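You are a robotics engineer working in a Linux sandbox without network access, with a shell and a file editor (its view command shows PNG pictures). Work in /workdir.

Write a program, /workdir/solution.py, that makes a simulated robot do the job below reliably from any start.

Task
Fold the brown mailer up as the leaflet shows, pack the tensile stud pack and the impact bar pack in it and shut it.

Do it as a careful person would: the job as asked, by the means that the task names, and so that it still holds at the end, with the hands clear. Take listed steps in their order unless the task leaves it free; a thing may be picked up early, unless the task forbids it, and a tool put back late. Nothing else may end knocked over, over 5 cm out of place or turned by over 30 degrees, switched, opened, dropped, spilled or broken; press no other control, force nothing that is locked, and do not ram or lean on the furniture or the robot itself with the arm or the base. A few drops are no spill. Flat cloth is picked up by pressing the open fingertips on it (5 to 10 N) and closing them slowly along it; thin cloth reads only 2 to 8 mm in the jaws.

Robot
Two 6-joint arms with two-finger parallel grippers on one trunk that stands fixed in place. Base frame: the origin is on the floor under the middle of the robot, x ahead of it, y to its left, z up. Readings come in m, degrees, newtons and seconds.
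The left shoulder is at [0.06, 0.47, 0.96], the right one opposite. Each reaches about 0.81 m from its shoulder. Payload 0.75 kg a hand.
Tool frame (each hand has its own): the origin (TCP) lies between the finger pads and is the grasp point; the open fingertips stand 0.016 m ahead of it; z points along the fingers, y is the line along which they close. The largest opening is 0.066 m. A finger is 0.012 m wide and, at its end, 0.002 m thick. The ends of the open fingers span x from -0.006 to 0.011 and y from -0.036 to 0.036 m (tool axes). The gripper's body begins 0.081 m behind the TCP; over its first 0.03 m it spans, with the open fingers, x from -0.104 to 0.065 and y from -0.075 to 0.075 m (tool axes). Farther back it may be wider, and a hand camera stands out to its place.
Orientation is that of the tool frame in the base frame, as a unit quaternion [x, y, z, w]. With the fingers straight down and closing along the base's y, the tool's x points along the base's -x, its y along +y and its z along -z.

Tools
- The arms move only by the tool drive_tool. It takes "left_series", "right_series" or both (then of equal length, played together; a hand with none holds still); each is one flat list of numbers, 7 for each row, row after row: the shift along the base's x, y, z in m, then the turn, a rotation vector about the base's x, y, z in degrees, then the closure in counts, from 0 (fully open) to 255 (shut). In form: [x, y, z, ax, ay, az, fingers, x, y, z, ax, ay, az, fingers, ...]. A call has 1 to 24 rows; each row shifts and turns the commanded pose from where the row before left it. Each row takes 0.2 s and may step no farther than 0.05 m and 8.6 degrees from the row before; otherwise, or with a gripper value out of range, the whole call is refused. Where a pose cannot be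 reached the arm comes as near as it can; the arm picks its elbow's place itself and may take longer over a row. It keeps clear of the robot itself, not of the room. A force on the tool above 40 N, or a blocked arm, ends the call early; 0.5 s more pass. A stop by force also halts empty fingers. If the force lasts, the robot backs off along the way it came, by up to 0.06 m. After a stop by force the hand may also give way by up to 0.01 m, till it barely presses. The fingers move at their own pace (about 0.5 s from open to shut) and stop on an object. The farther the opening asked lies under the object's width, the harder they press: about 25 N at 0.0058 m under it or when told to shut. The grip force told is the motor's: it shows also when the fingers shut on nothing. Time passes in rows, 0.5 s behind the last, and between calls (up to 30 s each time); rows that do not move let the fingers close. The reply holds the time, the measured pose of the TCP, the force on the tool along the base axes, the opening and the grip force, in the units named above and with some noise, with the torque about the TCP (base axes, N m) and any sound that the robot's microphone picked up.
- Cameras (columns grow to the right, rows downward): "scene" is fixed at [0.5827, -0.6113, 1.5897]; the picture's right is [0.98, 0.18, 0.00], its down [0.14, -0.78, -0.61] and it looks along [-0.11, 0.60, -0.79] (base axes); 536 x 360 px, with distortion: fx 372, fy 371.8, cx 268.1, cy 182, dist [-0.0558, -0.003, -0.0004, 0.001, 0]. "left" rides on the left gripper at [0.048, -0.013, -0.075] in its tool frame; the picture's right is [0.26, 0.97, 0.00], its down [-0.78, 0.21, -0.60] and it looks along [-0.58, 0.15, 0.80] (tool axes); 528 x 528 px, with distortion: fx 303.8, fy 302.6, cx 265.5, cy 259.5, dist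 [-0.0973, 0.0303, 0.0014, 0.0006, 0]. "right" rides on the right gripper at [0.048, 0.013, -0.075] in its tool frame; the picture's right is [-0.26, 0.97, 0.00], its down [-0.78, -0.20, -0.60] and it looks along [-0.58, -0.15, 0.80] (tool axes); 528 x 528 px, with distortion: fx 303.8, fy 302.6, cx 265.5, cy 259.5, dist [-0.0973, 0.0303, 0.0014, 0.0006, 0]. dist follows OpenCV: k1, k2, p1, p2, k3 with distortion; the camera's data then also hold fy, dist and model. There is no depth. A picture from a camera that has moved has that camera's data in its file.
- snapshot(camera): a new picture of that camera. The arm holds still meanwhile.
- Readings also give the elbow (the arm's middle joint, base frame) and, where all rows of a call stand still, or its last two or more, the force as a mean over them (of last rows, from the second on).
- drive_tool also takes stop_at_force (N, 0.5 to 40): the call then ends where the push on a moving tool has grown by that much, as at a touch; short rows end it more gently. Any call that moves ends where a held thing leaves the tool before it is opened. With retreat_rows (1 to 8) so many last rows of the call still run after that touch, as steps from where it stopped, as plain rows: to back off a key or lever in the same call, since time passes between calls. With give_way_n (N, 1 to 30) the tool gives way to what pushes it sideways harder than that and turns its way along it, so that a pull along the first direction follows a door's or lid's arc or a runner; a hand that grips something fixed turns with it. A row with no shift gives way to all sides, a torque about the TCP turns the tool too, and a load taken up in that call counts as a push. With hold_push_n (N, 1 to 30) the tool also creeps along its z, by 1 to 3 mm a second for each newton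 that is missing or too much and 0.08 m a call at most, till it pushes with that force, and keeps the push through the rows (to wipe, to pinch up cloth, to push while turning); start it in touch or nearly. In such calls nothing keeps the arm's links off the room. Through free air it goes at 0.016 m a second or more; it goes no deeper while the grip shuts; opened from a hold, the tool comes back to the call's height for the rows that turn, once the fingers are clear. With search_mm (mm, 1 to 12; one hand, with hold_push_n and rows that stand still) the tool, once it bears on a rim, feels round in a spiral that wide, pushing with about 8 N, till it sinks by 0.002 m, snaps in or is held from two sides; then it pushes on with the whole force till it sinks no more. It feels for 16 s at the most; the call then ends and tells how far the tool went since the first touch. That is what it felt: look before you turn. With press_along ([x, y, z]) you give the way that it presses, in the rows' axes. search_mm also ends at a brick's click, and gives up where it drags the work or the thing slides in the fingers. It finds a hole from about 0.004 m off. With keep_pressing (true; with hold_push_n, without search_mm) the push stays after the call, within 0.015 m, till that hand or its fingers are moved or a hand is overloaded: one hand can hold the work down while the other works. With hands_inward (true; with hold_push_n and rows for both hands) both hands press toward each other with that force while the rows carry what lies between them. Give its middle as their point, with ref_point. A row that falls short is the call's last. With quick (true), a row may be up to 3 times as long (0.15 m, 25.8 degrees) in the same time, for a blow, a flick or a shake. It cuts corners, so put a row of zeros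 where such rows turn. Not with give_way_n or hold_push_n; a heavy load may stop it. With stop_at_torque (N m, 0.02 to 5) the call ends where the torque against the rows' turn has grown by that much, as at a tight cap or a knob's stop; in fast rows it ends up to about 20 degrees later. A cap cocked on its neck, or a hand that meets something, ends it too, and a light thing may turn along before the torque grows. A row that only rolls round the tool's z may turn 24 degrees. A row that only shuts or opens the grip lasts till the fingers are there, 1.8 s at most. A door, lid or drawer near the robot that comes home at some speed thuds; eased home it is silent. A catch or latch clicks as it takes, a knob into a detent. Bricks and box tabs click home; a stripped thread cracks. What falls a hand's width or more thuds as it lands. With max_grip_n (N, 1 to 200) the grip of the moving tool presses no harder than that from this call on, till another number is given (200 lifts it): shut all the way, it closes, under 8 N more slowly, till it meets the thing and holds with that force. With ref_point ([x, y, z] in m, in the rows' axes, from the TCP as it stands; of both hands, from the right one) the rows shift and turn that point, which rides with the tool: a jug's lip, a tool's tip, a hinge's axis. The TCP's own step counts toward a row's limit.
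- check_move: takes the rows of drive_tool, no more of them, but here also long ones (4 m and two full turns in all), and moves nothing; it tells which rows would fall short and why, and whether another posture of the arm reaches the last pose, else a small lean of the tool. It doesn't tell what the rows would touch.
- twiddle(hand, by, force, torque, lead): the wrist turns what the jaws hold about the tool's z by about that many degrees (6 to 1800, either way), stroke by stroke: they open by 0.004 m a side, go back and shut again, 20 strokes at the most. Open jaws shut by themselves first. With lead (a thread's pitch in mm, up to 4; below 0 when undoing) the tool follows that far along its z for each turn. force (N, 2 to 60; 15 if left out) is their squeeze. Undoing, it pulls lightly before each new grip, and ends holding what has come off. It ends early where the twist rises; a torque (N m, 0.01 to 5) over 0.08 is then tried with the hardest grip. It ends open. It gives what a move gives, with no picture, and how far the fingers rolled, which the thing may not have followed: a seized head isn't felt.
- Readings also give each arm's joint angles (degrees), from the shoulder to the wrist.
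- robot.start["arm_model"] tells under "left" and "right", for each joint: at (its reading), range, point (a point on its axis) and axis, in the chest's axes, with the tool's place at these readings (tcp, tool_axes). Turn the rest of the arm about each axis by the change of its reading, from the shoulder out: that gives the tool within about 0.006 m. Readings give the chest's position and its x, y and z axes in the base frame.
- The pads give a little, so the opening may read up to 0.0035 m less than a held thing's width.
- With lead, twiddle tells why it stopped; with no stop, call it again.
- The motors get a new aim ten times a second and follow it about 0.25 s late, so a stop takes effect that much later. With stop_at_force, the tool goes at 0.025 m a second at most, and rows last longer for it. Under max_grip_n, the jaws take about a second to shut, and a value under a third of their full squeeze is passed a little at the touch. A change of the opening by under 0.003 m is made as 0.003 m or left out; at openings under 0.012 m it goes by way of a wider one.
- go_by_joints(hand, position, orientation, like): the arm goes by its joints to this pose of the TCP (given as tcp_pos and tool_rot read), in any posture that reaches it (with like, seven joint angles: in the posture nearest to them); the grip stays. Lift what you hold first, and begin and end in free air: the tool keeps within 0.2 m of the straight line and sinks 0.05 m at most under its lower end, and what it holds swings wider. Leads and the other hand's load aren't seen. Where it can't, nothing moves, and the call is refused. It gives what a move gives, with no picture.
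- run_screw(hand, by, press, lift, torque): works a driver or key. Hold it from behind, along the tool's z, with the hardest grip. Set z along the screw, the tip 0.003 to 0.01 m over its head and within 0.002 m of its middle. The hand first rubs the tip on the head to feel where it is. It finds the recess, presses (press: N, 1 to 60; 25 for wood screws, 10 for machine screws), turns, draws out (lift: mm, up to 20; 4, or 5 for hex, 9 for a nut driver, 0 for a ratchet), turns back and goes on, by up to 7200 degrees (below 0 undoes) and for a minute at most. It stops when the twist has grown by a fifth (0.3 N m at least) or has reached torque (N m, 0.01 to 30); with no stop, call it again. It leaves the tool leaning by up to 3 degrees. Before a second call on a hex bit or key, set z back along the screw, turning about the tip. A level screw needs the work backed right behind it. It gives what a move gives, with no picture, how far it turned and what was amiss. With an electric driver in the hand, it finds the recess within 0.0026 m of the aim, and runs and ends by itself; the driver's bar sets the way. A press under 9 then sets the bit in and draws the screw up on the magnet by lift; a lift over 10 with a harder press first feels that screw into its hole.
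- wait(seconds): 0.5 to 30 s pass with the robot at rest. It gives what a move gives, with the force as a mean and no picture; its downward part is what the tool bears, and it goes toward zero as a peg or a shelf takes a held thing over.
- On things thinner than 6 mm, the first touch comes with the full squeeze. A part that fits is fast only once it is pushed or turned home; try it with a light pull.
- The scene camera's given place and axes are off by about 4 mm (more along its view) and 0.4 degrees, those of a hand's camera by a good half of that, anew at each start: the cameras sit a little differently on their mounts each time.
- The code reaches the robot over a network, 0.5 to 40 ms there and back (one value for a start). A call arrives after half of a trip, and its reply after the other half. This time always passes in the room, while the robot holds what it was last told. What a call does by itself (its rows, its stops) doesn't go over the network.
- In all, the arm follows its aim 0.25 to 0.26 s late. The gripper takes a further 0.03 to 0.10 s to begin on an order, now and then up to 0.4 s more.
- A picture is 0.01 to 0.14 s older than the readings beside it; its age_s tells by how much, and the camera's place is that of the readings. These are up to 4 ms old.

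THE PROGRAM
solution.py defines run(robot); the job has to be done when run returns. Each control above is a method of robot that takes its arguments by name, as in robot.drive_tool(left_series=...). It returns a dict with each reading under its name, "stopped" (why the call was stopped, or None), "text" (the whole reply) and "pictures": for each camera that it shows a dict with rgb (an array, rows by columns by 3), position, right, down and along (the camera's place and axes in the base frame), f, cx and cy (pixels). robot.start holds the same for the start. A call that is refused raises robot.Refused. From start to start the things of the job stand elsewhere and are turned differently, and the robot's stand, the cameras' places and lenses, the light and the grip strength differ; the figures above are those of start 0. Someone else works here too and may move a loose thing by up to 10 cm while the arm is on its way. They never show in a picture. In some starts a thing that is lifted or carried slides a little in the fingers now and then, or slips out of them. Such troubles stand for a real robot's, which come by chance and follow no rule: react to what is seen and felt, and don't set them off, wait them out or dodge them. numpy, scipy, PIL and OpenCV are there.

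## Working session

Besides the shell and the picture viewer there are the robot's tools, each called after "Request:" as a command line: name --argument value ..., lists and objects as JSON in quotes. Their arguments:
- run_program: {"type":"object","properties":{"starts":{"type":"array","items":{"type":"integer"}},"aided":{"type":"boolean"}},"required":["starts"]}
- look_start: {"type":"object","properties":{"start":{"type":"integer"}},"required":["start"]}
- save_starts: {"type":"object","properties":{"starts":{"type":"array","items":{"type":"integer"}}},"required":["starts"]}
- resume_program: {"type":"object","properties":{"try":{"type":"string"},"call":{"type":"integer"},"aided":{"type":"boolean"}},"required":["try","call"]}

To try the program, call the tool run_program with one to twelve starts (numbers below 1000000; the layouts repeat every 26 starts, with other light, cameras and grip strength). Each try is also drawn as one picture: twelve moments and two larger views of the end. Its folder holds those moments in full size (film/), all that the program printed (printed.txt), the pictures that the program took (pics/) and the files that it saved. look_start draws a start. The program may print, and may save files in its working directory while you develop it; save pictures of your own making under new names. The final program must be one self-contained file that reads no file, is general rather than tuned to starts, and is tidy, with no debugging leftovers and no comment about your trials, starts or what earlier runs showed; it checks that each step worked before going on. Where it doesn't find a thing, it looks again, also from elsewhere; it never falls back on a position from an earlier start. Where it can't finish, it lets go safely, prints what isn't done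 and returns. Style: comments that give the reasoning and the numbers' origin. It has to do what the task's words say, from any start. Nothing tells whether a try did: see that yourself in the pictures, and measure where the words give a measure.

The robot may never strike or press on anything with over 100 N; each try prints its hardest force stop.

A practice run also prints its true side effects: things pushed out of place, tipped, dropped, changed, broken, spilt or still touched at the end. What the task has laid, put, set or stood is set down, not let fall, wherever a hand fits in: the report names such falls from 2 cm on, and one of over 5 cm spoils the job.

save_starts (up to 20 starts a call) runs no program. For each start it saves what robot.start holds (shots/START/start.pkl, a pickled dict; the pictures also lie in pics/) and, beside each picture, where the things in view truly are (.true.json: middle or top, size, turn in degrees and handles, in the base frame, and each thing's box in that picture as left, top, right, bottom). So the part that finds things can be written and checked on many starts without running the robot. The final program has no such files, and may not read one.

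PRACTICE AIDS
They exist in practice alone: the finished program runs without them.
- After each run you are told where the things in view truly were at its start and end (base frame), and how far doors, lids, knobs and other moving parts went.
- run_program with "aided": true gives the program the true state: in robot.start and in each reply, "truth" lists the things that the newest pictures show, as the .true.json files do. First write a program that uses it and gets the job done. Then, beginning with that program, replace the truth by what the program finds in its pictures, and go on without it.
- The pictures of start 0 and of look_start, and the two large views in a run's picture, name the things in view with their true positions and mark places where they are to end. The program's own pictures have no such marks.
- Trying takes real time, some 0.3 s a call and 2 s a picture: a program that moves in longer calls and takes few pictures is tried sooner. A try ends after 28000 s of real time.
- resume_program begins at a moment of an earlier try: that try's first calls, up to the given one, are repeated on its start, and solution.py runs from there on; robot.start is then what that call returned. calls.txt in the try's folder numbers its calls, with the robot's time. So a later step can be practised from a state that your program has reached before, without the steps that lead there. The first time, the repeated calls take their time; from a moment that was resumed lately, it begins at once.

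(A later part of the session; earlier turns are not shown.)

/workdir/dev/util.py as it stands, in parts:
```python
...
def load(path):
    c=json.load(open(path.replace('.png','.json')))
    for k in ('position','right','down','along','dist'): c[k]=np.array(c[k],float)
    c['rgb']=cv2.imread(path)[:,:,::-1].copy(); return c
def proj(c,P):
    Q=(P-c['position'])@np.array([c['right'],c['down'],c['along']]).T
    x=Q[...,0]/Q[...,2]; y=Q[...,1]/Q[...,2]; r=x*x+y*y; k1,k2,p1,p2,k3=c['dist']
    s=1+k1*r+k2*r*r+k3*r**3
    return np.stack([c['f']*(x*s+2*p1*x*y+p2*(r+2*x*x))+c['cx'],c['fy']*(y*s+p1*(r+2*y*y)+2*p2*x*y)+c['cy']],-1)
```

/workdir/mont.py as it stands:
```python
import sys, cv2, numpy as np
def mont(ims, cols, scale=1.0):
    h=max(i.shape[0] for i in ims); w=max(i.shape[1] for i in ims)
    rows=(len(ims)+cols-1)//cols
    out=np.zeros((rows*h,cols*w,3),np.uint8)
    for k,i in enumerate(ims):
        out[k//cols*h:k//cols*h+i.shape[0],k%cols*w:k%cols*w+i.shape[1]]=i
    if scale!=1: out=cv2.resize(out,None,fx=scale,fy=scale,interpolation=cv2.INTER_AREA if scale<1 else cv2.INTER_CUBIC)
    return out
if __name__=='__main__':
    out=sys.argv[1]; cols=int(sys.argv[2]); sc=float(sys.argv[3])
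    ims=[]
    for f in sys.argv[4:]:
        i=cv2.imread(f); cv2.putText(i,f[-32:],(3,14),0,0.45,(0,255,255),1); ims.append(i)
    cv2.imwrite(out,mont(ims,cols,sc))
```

View /workdir/view/a.png

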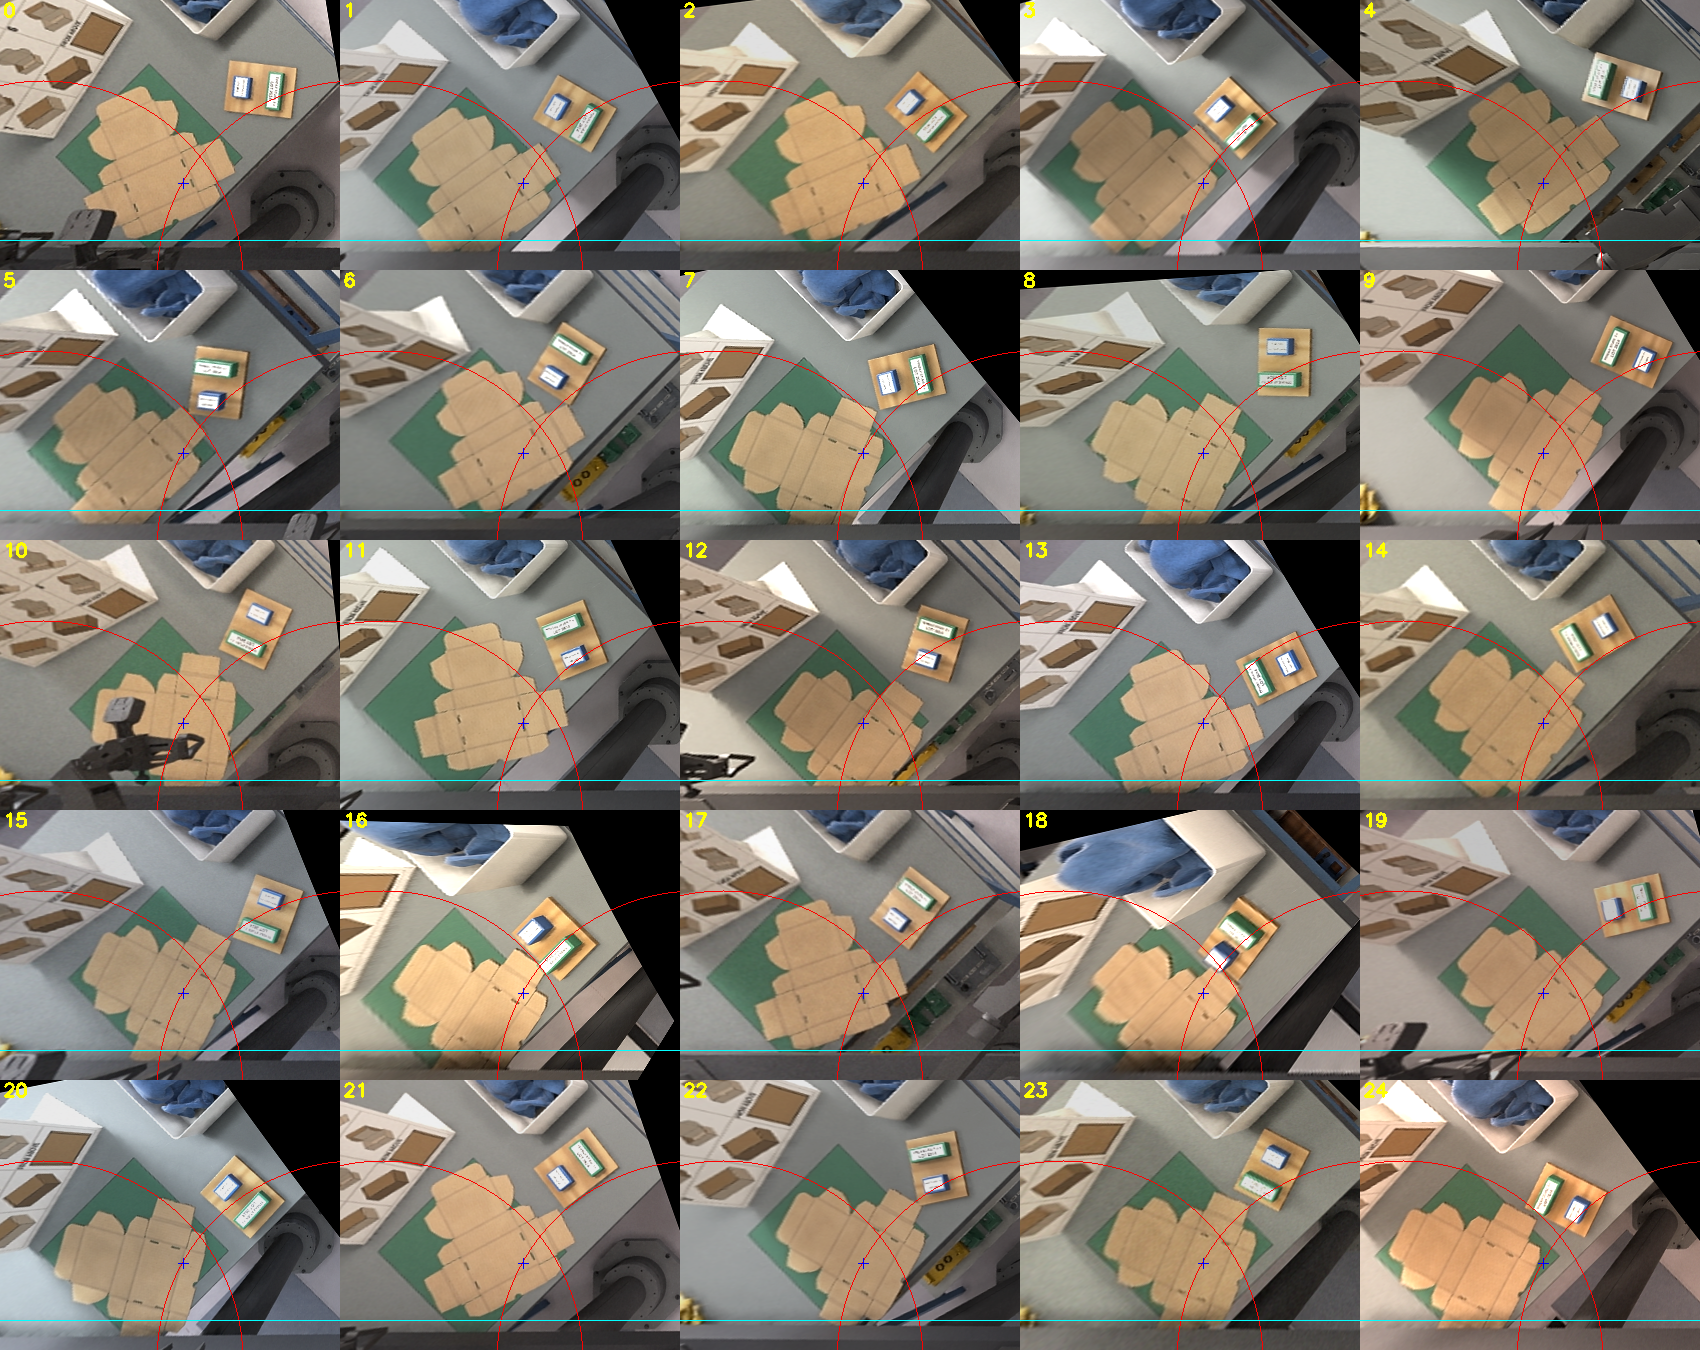

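```bash
cd /workdir; python3 - <<'E'
import cv2,glob,numpy as np
from mont import mont
ims=[cv2.resize(cv2.imread(f)[70:280,140:400],None,fx=3,fy=3,interpolation=cv2.INTER_CUBIC) for f in sorted(glob.glob('runs/027_start4/pics/*.png'))]
cv2.imwrite('view/m.png',mont(ims,2))
E
```

```text
(no output)
```

View /workdir/view/m.png

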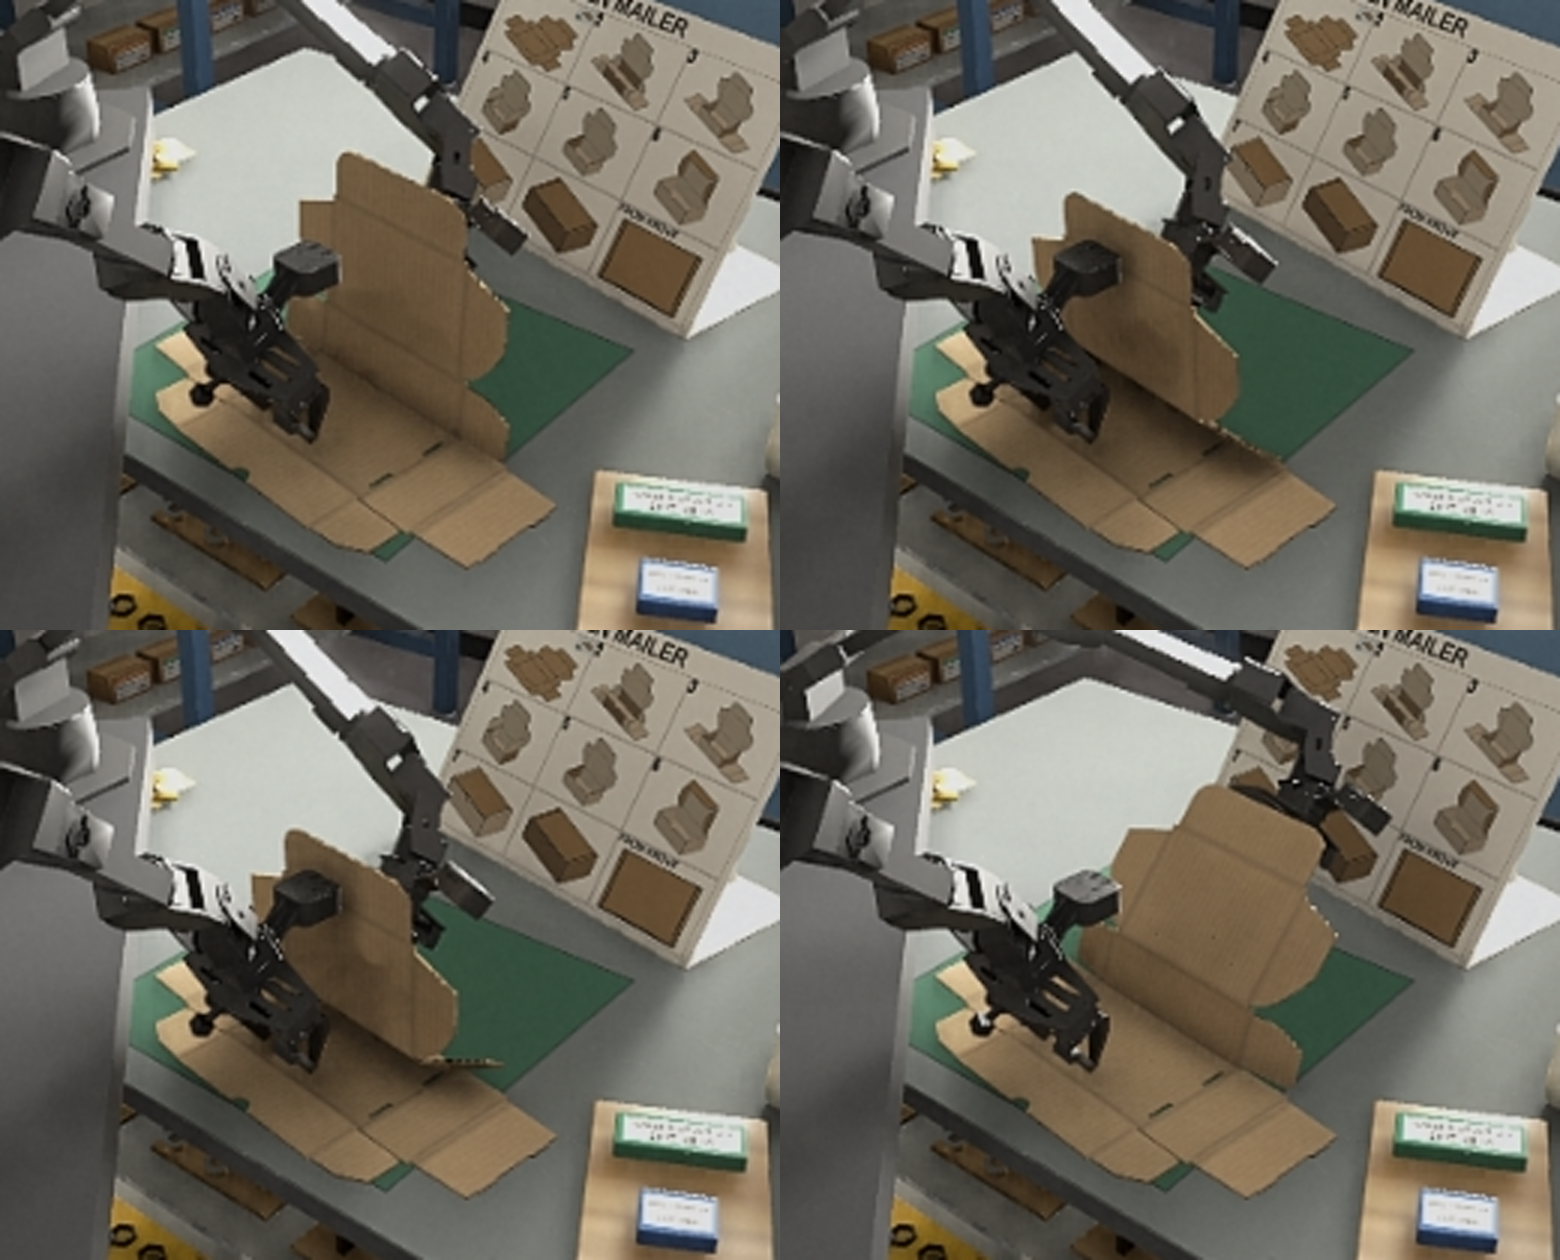

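View /workdir/runs/027_start4/film.png

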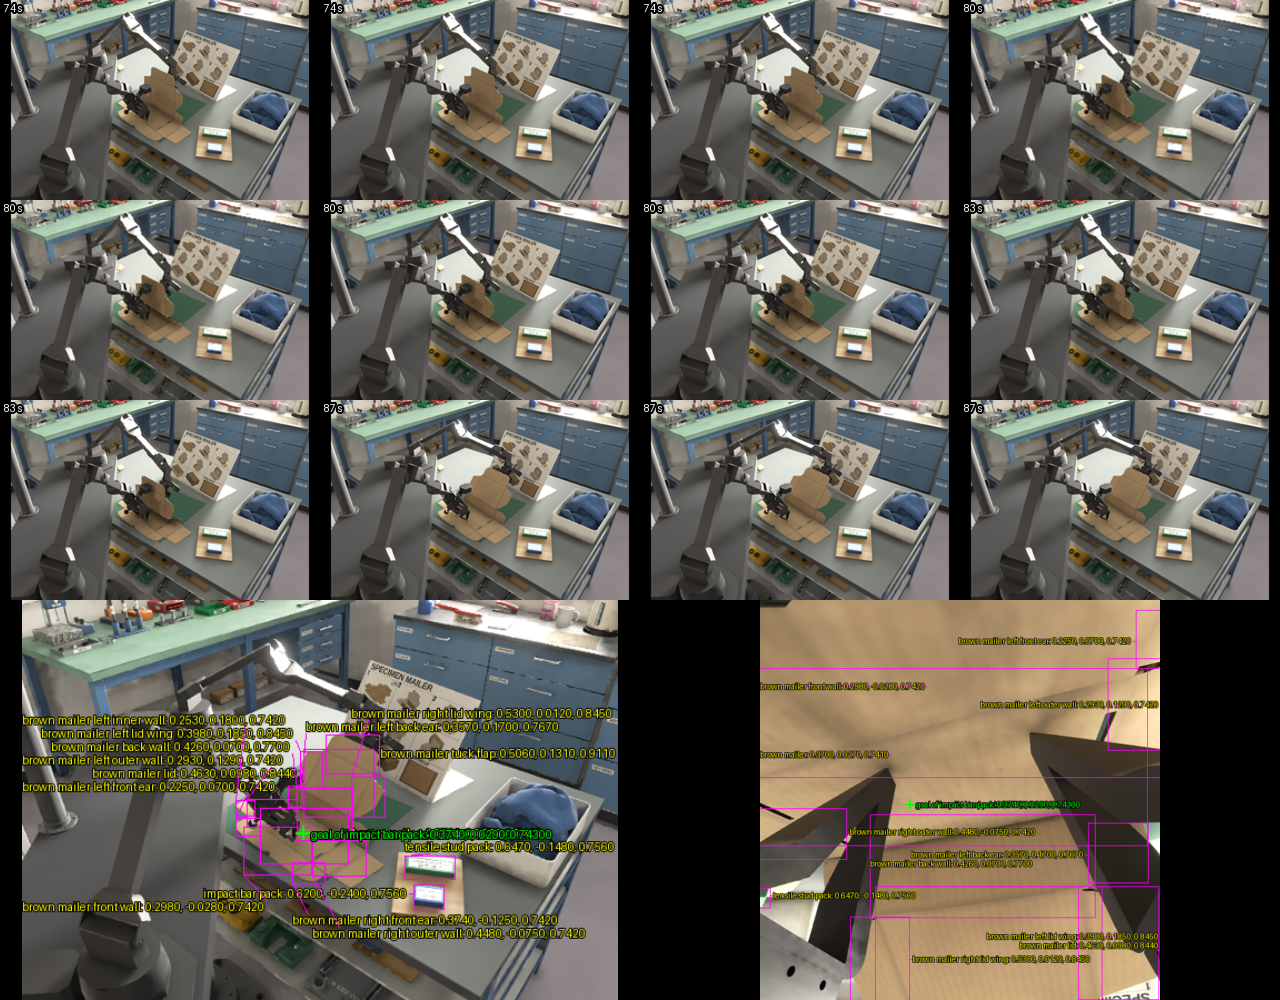

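```bash
cd /workdir; cat dev/maps.py dev/util.py; python3 - <<'E'
import pickle
st=pickle.load(open('shots/4/start.pkl','rb'))
print({k:(v if k not in('pictures','text','arm_model') else '..') for k,v in st.items()})
print(st['arm_model'])
E
```

```text
import sys; sys.path.insert(0,'/workdir/dev'); sys.path.insert(0,'/workdir')
from util import *; from mont import mont
ims=[]; s=0.003
for i in range(26):
    c=load(f'shots/{i}/pics/000_scene.png')
    ys=np.arange(0.6,-0.42,-s); xs=np.arange(0.9,0.09,-s)
    Y,X=np.meshgrid(ys,xs); uv=proj(c,np.stack([X,Y,0*X+0.74],-1)).astype(np.float32)
    im=cv2.remap(c['rgb'][:,:,::-1],uv[...,0],uv[...,1],cv2.INTER_CUBIC)
    im=np.clip(im*(120/im.mean()),0,255).astype(np.uint8)
    P=lambda x,y:(int((0.6-y)/s),int((0.9-x)/s))
    for y in(.47,-.47): cv2.circle(im,P(.06,y),int(.6/s),(0,0,255),1)
    cv2.line(im,P(.18,.6),P(.18,-.5),(255,255,0)); cv2.drawMarker(im,P(.35,.05),(255,0,0),0,10)
    cv2.putText(im,str(i),(3,16),0,.6,(0,255,255),2); ims.append(im)
cv2.imwrite('view/a.png',mont(ims[:25],5))
import cv2, numpy as np, json
def load(path):
    c=json.load(open(path.replace('.png','.json')))
    for k in ('position','right','down','along','dist'): c[k]=np.array(c[k],float)
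    c['rgb']=cv2.imread(path)[:,:,::-1].copy(); return c
def proj(c,P):
    Q=(P-c['position'])@np.array([c['right'],c['down'],c['along']]).T
    x=Q[...,0]/Q[...,2]; y=Q[...,1]/Q[...,2]; r=x*x+y*y; k1,k2,p1,p2,k3=c['dist']
    s=1+k1*r+k2*r*r+k3*r**3
    return np.stack([c['f']*(x*s+2*p1*x*y+p2*(r+2*x*x))+c['cx'],c['fy']*(y*s+p1*(r+2*y*y)+2*p2*x*y)+c['cy']],-1)
{'stopped': None, 'text': '..', 'time': 0.0, 'left_tcp_pos': [0.2709, 0.1024, 1.0644], 'left_tool_rot': [0.003, 1.0, 0.009, -0.004], 'left_contact_force': [0.0, -0.8, -0.4], 'left_ft_torque': [0.01, 0.03, 0.0], 'left_grip_width': 0.066, 'left_grip_force': 0.0, 'left_joint angles': [60.2, 13.7, 0.0, 71.2, 0.0, 96.2, 59.8], 'left_elbow': [0.1239, 0.358, 1.237], 'right_tcp_pos': [0.2918, -0.7483, 1.0068], 'right_tool_rot': [0.002, 1.0, 0.01, -0.009], 'right_contact_force': [-0.2, -0.1, -0.7], 'right_ft_torque': [0.0, 0.01, 0.0], 'right_grip_width': 0.066, 'right_grip_force': 0.0, 'right_joint angles': [-50.1, 2.4, 0.0, 97.4, -0.1, 81.8, -49.9], 'right_elbow': [0.106, -0.525, 1.257], 'chest position': [0.0001, -0.0, 0.96], 'chest axes': [[1.0, -0.0002, 0.0], [0.0002, 1.0, 0.0], [0.0, 0.0, 1.0]], 'pictures': '..', 'arm_model': '..'}
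{'left': {'at': [60.15, 13.7, 0.0, 71.25, 0.02, 96.19, 59.83], 'range': [[-175.0, 175.0], [-104.0, 70.0], [0.0, 0.0], [2.0, 178.0], [-175.0, 175.0], [-105.0, 126.0], [-175.0, 175.0]], 'point': [[0.06, 0.47, -0.0481], [0.06, 0.47, 0.0], [0.06, 0.47, 0.0], [0.1242, 0.3582, 0.2774], [0.2233, 0.1854, 0.295], [0.2729, 0.099, 0.3038], [0.2718, 0.1008, 0.1991]], 'axis': [[0.0, 0.0, -1.0], [0.8673, 0.4977, 0.0], [0.0, 0.0, 0.0], [0.8673, 0.4977, 0.0], [-0.4958, 0.864, -0.0881], [0.8674, 0.4977, -0.0004], [0.0103, -0.017, 0.9998]], 'slides': [False, False, False, False, False, False, False], 'tcp': [0.2709, 0.1024, 0.1041], 'tool_axes': [[-0.9999, 0.0048, 0.0095], [0.0049, 0.9998, 0.017], [-0.0095, 0.017, -0.9998]]}, 'right': {'at': [-50.12, 2.36, 0.0, 97.4, -0.09, 81.79, -49.93], 'range': [[-175.0, 175.0], [-104.0, 70.0], [0.0, 0.0], [2.0, 178.0], [-175.0, 175.0], [-105.0, 126.0], [-175.0, 175.0]], 'point': [[0.06, -0.47, -0.048], [0.06, -0.47, 0.0], [0.06, -0.47, 0.0], [0.1061, -0.5252, 0.2973], [0.2325, -0.6764, 0.2634], [0.2956, -0.752, 0.2464], [0.2937, -0.75, 0.1417]], 'axis': [[0.0, 0.0, 1.0], [0.7674, 0.6412, 0.0], [0.0, 0.0, 0.0], [0.7674, 0.6412, 0.0], [0.6319, -0.7563, -0.1696], [0.7672, 0.6414, -0.0016], [-0.0186, 0.0197, -0.9996]], 'slides': [False, False, False, False, False, False, False], 'tcp': [0.292, -0.7481, 0.0467], 'tool_axes': [[-0.9998, 0.0037, 0.0179], [0.0041, 0.9998, 0.0196], [-0.0178, 0.0197, -0.9996]]}}
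```

```bash
cd /workdir; cat > dev/maps2.py <<'E'
import sys; sys.path.insert(0,'/workdir/dev'); sys.path.insert(0,'/workdir')
from util import *; from mont import mont
ims=[]; s=0.003; k=.70711
for i in range(26):
    c=load(f'shots/{i}/pics/000_scene.png')
    us=np.arange(-.2,.8,s); vs=np.arange(.85,.05,-s)
    U,V=np.meshgrid(us,vs); uv=proj(c,np.stack([k*(U+V),k*(V-U),0*U+0.74],-1)).astype(np.float32)
    im=cv2.remap(c['rgb'][:,:,::-1],uv[...,0],uv[...,1],cv2.INTER_CUBIC)
    im=np.clip(im*(130/im.mean()),0,255).astype(np.uint8)
    P=lambda u,v:(int((u+.2)/s),int((.85-v)/s)); W=lambda x,y:P(k*(x-y),k*(x+y))
    for u in np.arange(-.1,.8,.1):
        for v in np.arange(.1,.85,.1): cv2.drawMarker(im,P(u,v),(255,0,0) if (round(u*10)%4 or round(v*10)%4) else (0,0,255),0,4)
    cv2.line(im,W(.18,.6),W(.18,-.5),(255,255,0))
    cv2.putText(im,str(i),(3,16),0,.6,(0,255,255),2); ims.append(im)
cv2.imwrite('view/b.png',mont(ims[:12],4,1.4)); cv2.imwrite('view/c.png',mont(ims[12:],4,1.4))
E
python3 dev/maps2.py; python3 - <<'E'
import json
for i in range(26):
    T={t['name']:t for t in json.load(open(f'shots/{i}/pics/000_scene.true.json'))['things']}
    m=T['brown mailer']; x,y,_=m['centre']; print(i,round(x*1000),round(y*1000),m['yaw'],'u,v',round(707*(x-y)),round(707*(x+y)),end=' | ' if i%3<2 else '\n')
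E
```

```text
0 348 115 -66.0 u,v 165 327 | 1 301 149 -55.0 u,v 107 318 | 2 339 100 -67.0 u,v 169 310
3 346 182 -46.0 u,v 116 373 | 4 371 27 -53.0 u,v 243 281 | 5 304 164 -47.0 u,v 99 331
6 348 91 -61.0 u,v 182 310 | 7 298 138 -23.0 u,v 113 308 | 8 317 75 -27.0 u,v 171 277
9 370 32 -33.0 u,v 239 284 | 10 340 20 -8.0 u,v 226 255 | 11 355 146 -78.0 u,v 148 354
12 276 62 -38.0 u,v 151 239 | 13 283 95 -68.0 u,v 133 267 | 14 352 89 -40.0 u,v 186 312
15 338 52 -27.0 u,v 202 276 | 16 270 146 -34.0 u,v 88 294 | 17 334 153 -71.0 u,v 128 344
18 246 156 -45.0 u,v 64 284 | 19 299 62 -43.0 u,v 168 255 | 20 328 115 -16.0 u,v 151 313
21 369 101 -62.0 u,v 189 332 | 22 355 45 -29.0 u,v 219 283 | 23 328 38 -22.0 u,v 205 259
24 301 231 -28.0 u,v 49 376 | 25 380 102 -56.0 u,v 197 341 | 
```

View /workdir/view/b.png

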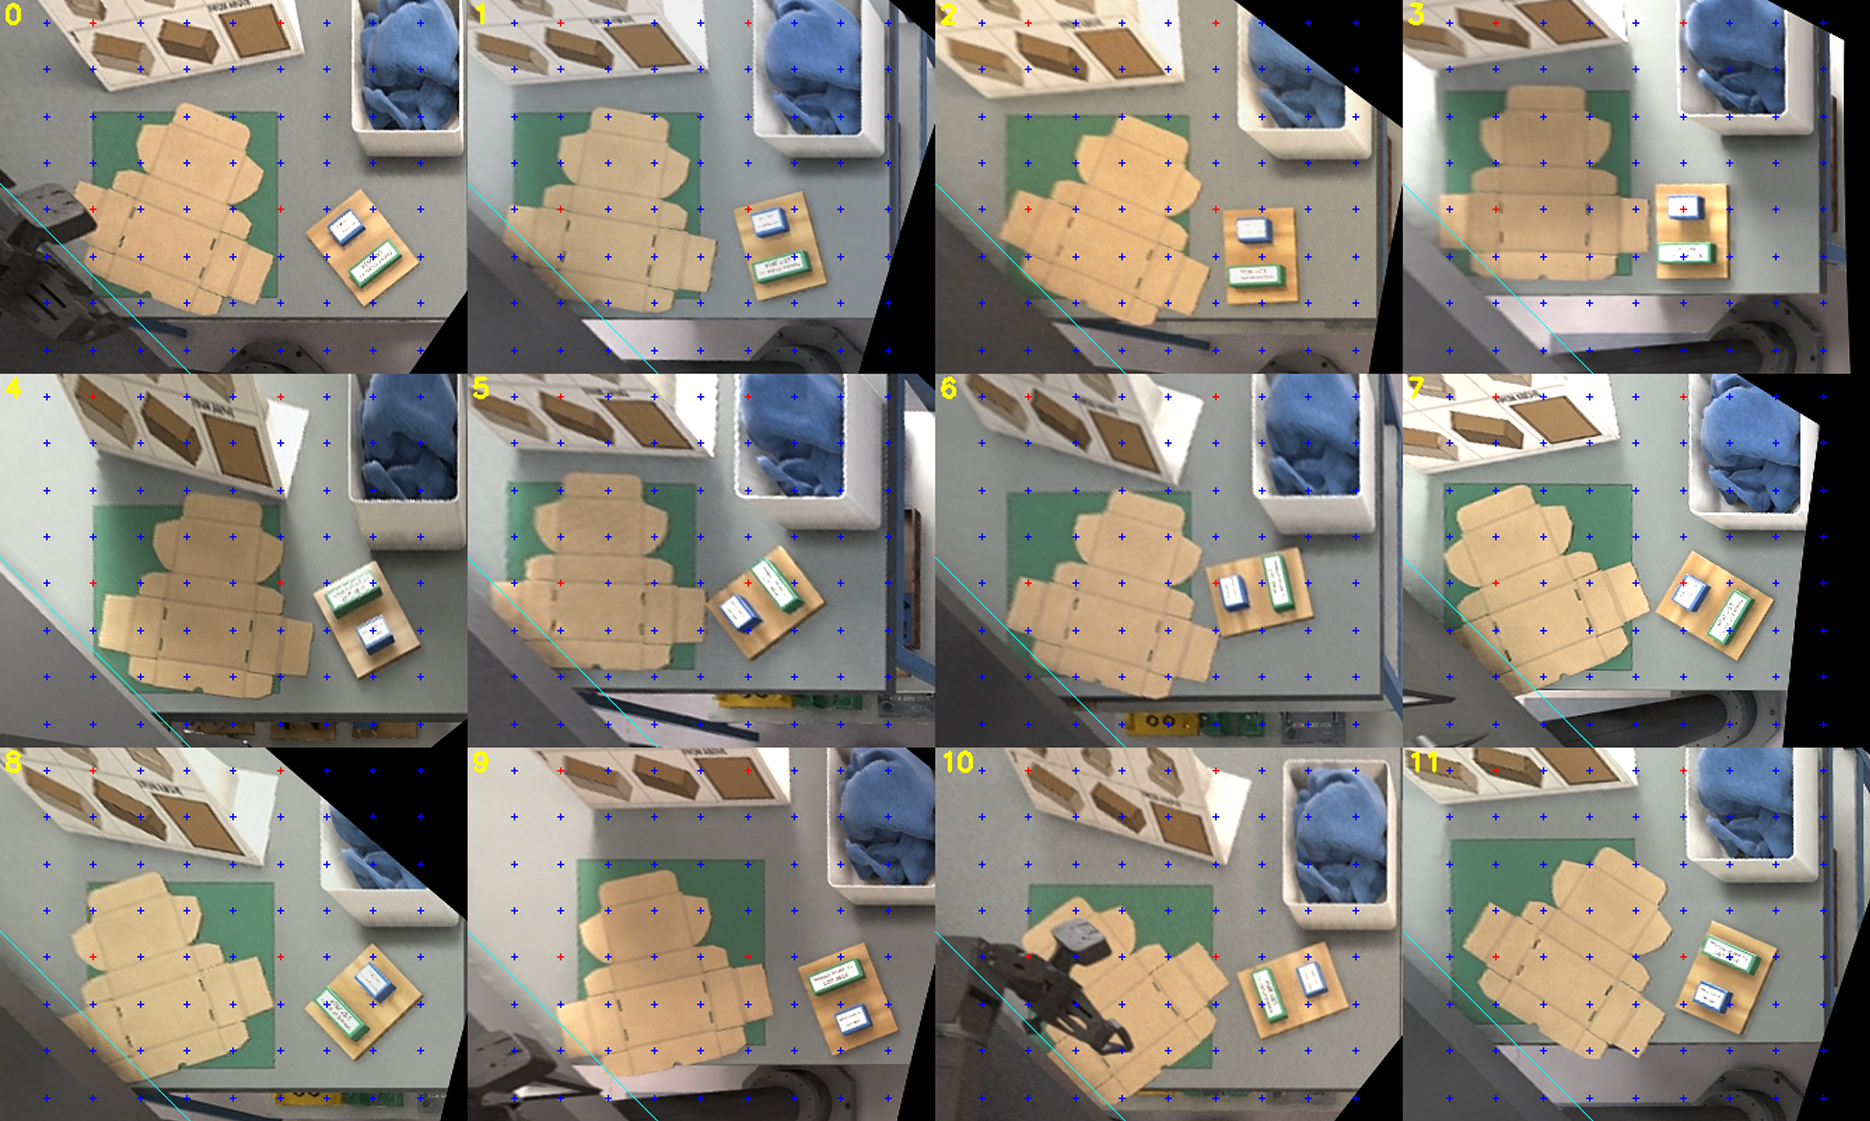

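View /workdir/view/c.png

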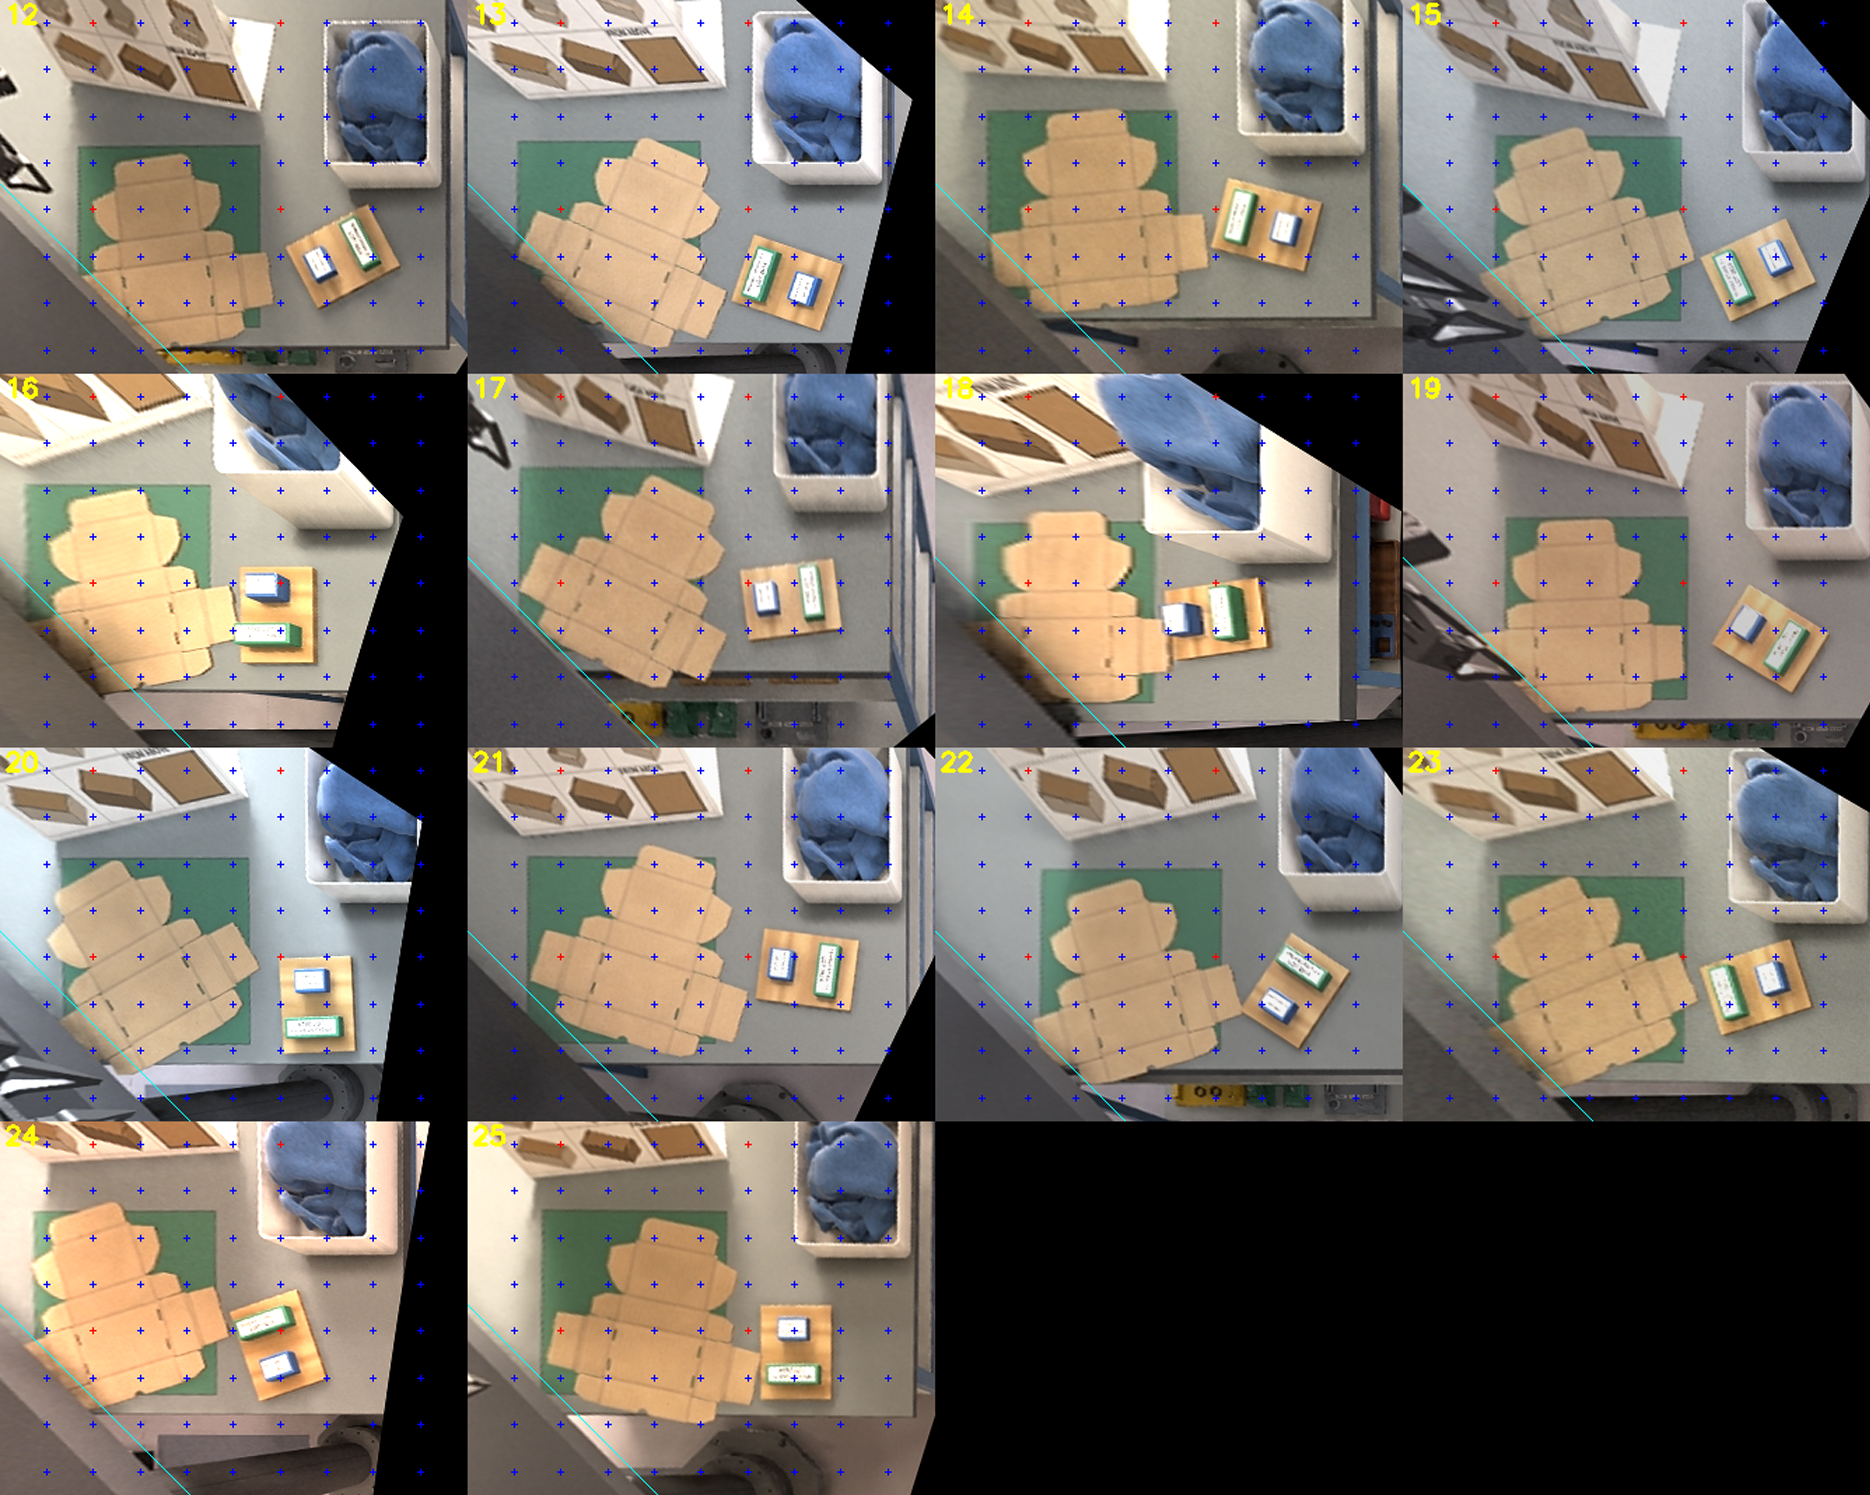

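```bash
cd /workdir; cat dev/e15.py; cut -c1-190 runs/025_start4/log.txt | tail -22; cat dev/e14.py; cat runs/027_start4/printed.txt | tail -5
```

```text
def run(robot):
    b=Bot.restore(robot,'018_start4','cal'); B=b.B0; H=lambda *a,**k:B@hand(*a,**k)
    N=('back','lid','tuck')
    def say(t,snap=False):
        if snap: b.snap('scene')
        b.say(t,*N,hands=['left'])
    b.go(right=[H((-25,-42,120),(0,-25),-90),H((-25,-42,12),(0,-25),-90)]); b.go(right=H((-25,-42,4),(0,-25),-90),v=30); b.press('right',[0,0,-12])
    x=-35; c=np.array([x,120.6,0]); tA=(9,34,16); tC=(9,-2,16)
    def P(p,l=8,tp=tA): return H(p,(-15,l),180,tp)
    b.go(left=[P((x,297,100)),P((x,297,10))],g={'left':0}); b.settle('left'); b.snap('scene')
    b.go(left=[(P((x,297,-1.4)),(0,0,-3),None),(P((x,292.6,-1.4)),(0,-4,0),None)],v=15,free=False,hold=1); say('push')
    b.go(left=[(P(arc(c,172,t,EY)-[0,0,1.4]),-arc((0,0,0),4,t,EY),None) for t in(3,10,17,24,30,35)],v=50,free=False); say('lift')
    b.go(left=[(P((x,290,80)),(0,0,0),None),P((x,305,70))],v=80); say('rest'); b.mark('r1')
    b.go(left=[(P((x,305,70),12,tC),None,0),P((x,303,2),12,tC)],v=80); say('behind')
    c=np.array([x,61.5,0]); e=ap(panel_poses(np.eye(4),b.ang)['tuck'],[x,292.6,0]); t0=np.degrees(np.arctan2(e[2],e[1]-61.5)); m=max(e[2]-2,8); log(e,t0,m)
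    for ts in((t0,t0+5,20),(30,40,50),(60,70,80,90)):
        W=[]
        for t in ts:
            l=np.interp(t,[15,70],[12,45]); f=110-l; p=arc(c,229,t,EY,off=1.4)-arc((0,0,0),m,min(max(f,t+10),f+40) if t<f else t,EY)
            W.append((P(p,l,tC),-arc((0,0,0),np.interp(t,[30,50],[2.5,0]),t,EY),None))
        b.go(left=W,v=70,free=False); say(f'sweep {ts[-1]}')
    b.go(left=P(arc(c,46,95,EY,off=1.4),45,tC),v=70,free=False); say('slid',True); b.mark('slid')
    for th in(110,130,145,160,172):
        b.go(left=P(arc(c,46,th,EY,off=1.4),45,tC),v=30,free=False); say(f'fold {th}',th in(130,172))
    b.go(left=[P(arc(c,46,th,EY,off=1.4),45,tC) for th in(150,120,90,65)],v=50,free=False); say('back')
    b.go(left=P((x,180,50),45,tC)); say('end',True); b.mark('back')
32 push l tip [-30.5 259.7   7.1] err [0.7 0.7 2.7] P [ 2.3 -3.3 -5.7] box [ 0.  0. -0.] -53.0 0 back=0.0 lid=-0.0 tuck=-0.0
33 lift l tip [-32.2 235.  104.4] err [-0.9  7.   1.3] P [ 0.  -4.9 -4.3] box [ 0.  0. -0.] -53.0 0 back=12.7 lid=15.2 tuck=5.0
34 rest l tip [-32.5 271.9  74.7] err [-1.3  0.4 -1.1] P [ 0.6  0.  -0.6] box [0. 0. 1.] -53.0 0 back=-0.0 lid=0.3 tuck=0.4
MARK r1 call 34
35 behind l tip [-27.  300.2   3.6] err [ 3.6 -4.9  0.9] P [-0.   1.6  2.5] box [ 0.  0. -0.] -53.0 0 back=-0.0 lid=0.3 tuck=0.4
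[-35.   292.59   1.27] 0.3141494587910054 8
36 sweep 20 l tip [-30.3 281.7  70.3] err [0.3 1.8 0.7] P [-2.1 -3.7  0.7] box [0. 0. 1.] -53.0 0 back=9.6 lid=10.0 tuck=2.3
37 sweep 50 l tip [-32.3 215.  165.9] err [-1.8  5.  -0.9] P [-0.1 -1.2  0.5] box [0. 0. 1.] -53.0 0 back=33.2 lid=17.6 tuck=4.5
38 sweep 90 l tip [-30.1  66.4 221. ] err [0.3 1.6 0.3] P [-0.5 -0.4  0.4] box [0. 0. 1.] -53.0 0 back=75.6 lid=16.4 tuck=4.4
40 slid l tip [-30.2  68.8  44.8] err [ 0.2  8.1 -0.8] P [-0.8 -2.3  0. ] box [ 0.  0. -0.] -53.0 0 back=81.7 lid=5.1 tuck=1.4
MARK slid call 40
41 fold 110 l tip [-29.7  65.1  44.2] err [ 0.7 16.2  0.9] P [-0.5 -4.7 -1.7] box [0. 0. 1.] -53.0 0 back=86.2 lid=5.1 tuck=1.4
43 fold 130 l tip [-31.1  54.4  34.2] err [-0.7 19.6 -1.6] P [-1.  -5.7 -0.7] box [ 0.  0. -0.] -53.0 0 back=102.6 lid=4.6 tuck=1.4?
44 fold 145 l tip [-29.2  55.   28. ] err [ 1.2 28.6  0.9] P [-0.4 -8.1 -2. ] box [-1. -1. -0.] -53.0 0 back=103.8 lid=2.9 tuck=1.4?
45 fold 160 l tip [-27.9  56.4  19.3] err [ 2.5 35.8  2.6] P [ -0.3 -10.2  -3.6] box [-1. -1. -0.] -53.0 0 back=105.6 lid=0.1 tuck=1.4?
47 fold 172 l tip [-24.   58.2  13.2] err [ 6.4 40.2  5.8] P [  1.8 -11.   -6.4] box [-1. -1. -0.] -53.0 0 back=104.8 lid=1.2 tuck=1.4?
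48 back l tip [-31.   84.4  39.7] err [-0.6  0.3 -1. ] P [-1.1 -0.1  2. ] box [-1. -1. -0.] -53.0 0 back=73.7 lid=5.3 tuck=1.4
50 end l tip [-31.9 182.7  48.2] err [-1.5  0.9 -1.5] P [-0.  -0.2  1.2] box [-1. -1. -0.] -53.0 0 back=52.7 lid=5.3 tuck=1.4
MARK back call 50
def chain(o,t,i,s,off=0.):
    p=np.array([98.3,0,0])+arc((0,0,0),59.1,o,EX)+arc((0,0,0),6.7,o+t,EX); return arc(p,s,o+t+i,EX,off=off)
def run(robot):
    b=Bot.restore(robot,'018_start4','cal'); B=b.B0; H=lambda *a,**k:B@hand(*a,**k)
    N=('outerR','topR','innerR')
    def say(t,snap=False):
        if snap: b.snap('scene')
        b.say(t+f' w={b.R.w:.1f}',*N,hands=['right'])
    b.go(left=[H((-10,0,120),(-35,-15),90),H((-10,0,12),(-35,-15),90)],g={'left':255}); b.go(left=H((-10,0,4),(-35,-15),90),v=30); b.press('left',[0,0,-14])
    # camera to +Y: tool y = +X
    def P(p,l,tp): return H(p,(l,0),-90,np.multiply(tp,[1,-1,1]))
    tA=(4.5,34,16)
    b.go(right=[P((226,0,100),8,tA),P((226,0,10),8,tA)],g={'right':0}); b.settle('right'); b.snap('scene')
    b.go(right=(P((226,0,-1.4),8,tA),(0,0,-3),None),v=25,free=False); say('down')
    b.go(right=[(P((221.7,0,-1.4),8,tA),(-5,0,0),None)],v=15,free=False,hold=1); say('push')
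    for ts in((2,4,7),(11,15),(20,25),(30,35)):
        b.go(right=[(P(chain(t,.55*t,.5*t,57.6)-[0,0,1.4],8,tA),-arc((0,0,0),5,1.5*t,EX),None) for t in ts],v=25,free=False); say(f'lift {ts[-1]}')
    b.go(right=[(P((190,0,85),8,tA),(0,0,0),None),P((232,0,55),8,tA),P((232,0,105),8,tA)],v=60); say('rest',True); b.mark('r1')
    o,t,i=[b.ang.get(n,5) for n in N]; tB=lambda w:(4.5,-w/2-2,16)
    def S(o,t,i,l,w,m=22):
        d=o+t+i; f=110-l
        p=chain(o,t,i,57.6,1.4)-arc((0,0,0),m,f,EX) if d<f else chain(o,t,i,57.6-m,1.4)
        return (P(p,l,tB(w)),None,w)
    T=S(o,t,i,35,0)[0]; off=pose(p=B[:3,0]*12)
    b.go(right=[pose(p=[0,0,70])@off@T,off@T],g={'right':255}); say('behind')
    for st in((o,t,i,35,0),(25,13,12,35,0),(40,20,18,35,0),(55,27,24,35,20),(70,33,30,35,45),(82,38,35,35,48),(90,43,40,32,48)):
        b.go(right=S(*st),v=35,free=False); say(f'sweep {st}')
    say('over',True); b.mark('over')
    def AB(A,Bp):
        d=np.subtract(A,Bp); w=np.hypot(*d); return (P((A[0],0,A[1]),np.degrees(np.arctan2(-d[1],d[0])),(4.5,w/2+.5,16)),None,w)
    for A,Bp in(((100,38),(56,52)),((100,32),(56,36)),((100,20),(58,20)),((100,14),(76,14))):
        b.go(right=AB(A,Bp),v=25,w=15,free=False); say(f'down {Bp}')
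    b.go(right=(AB((100,14),(90,14))[0],None,0),v=15,free=False,hold=3); say('pinch',True); b.mark('pinch')
    b.grip('right',cnt(24)); say('open'); b.go(right=P((95,0,120),0,TIP),v=50); say('end',True)
STOP stopped in row 2 (left hand): the force on the tool passed its limit at 40 N (the readings
```

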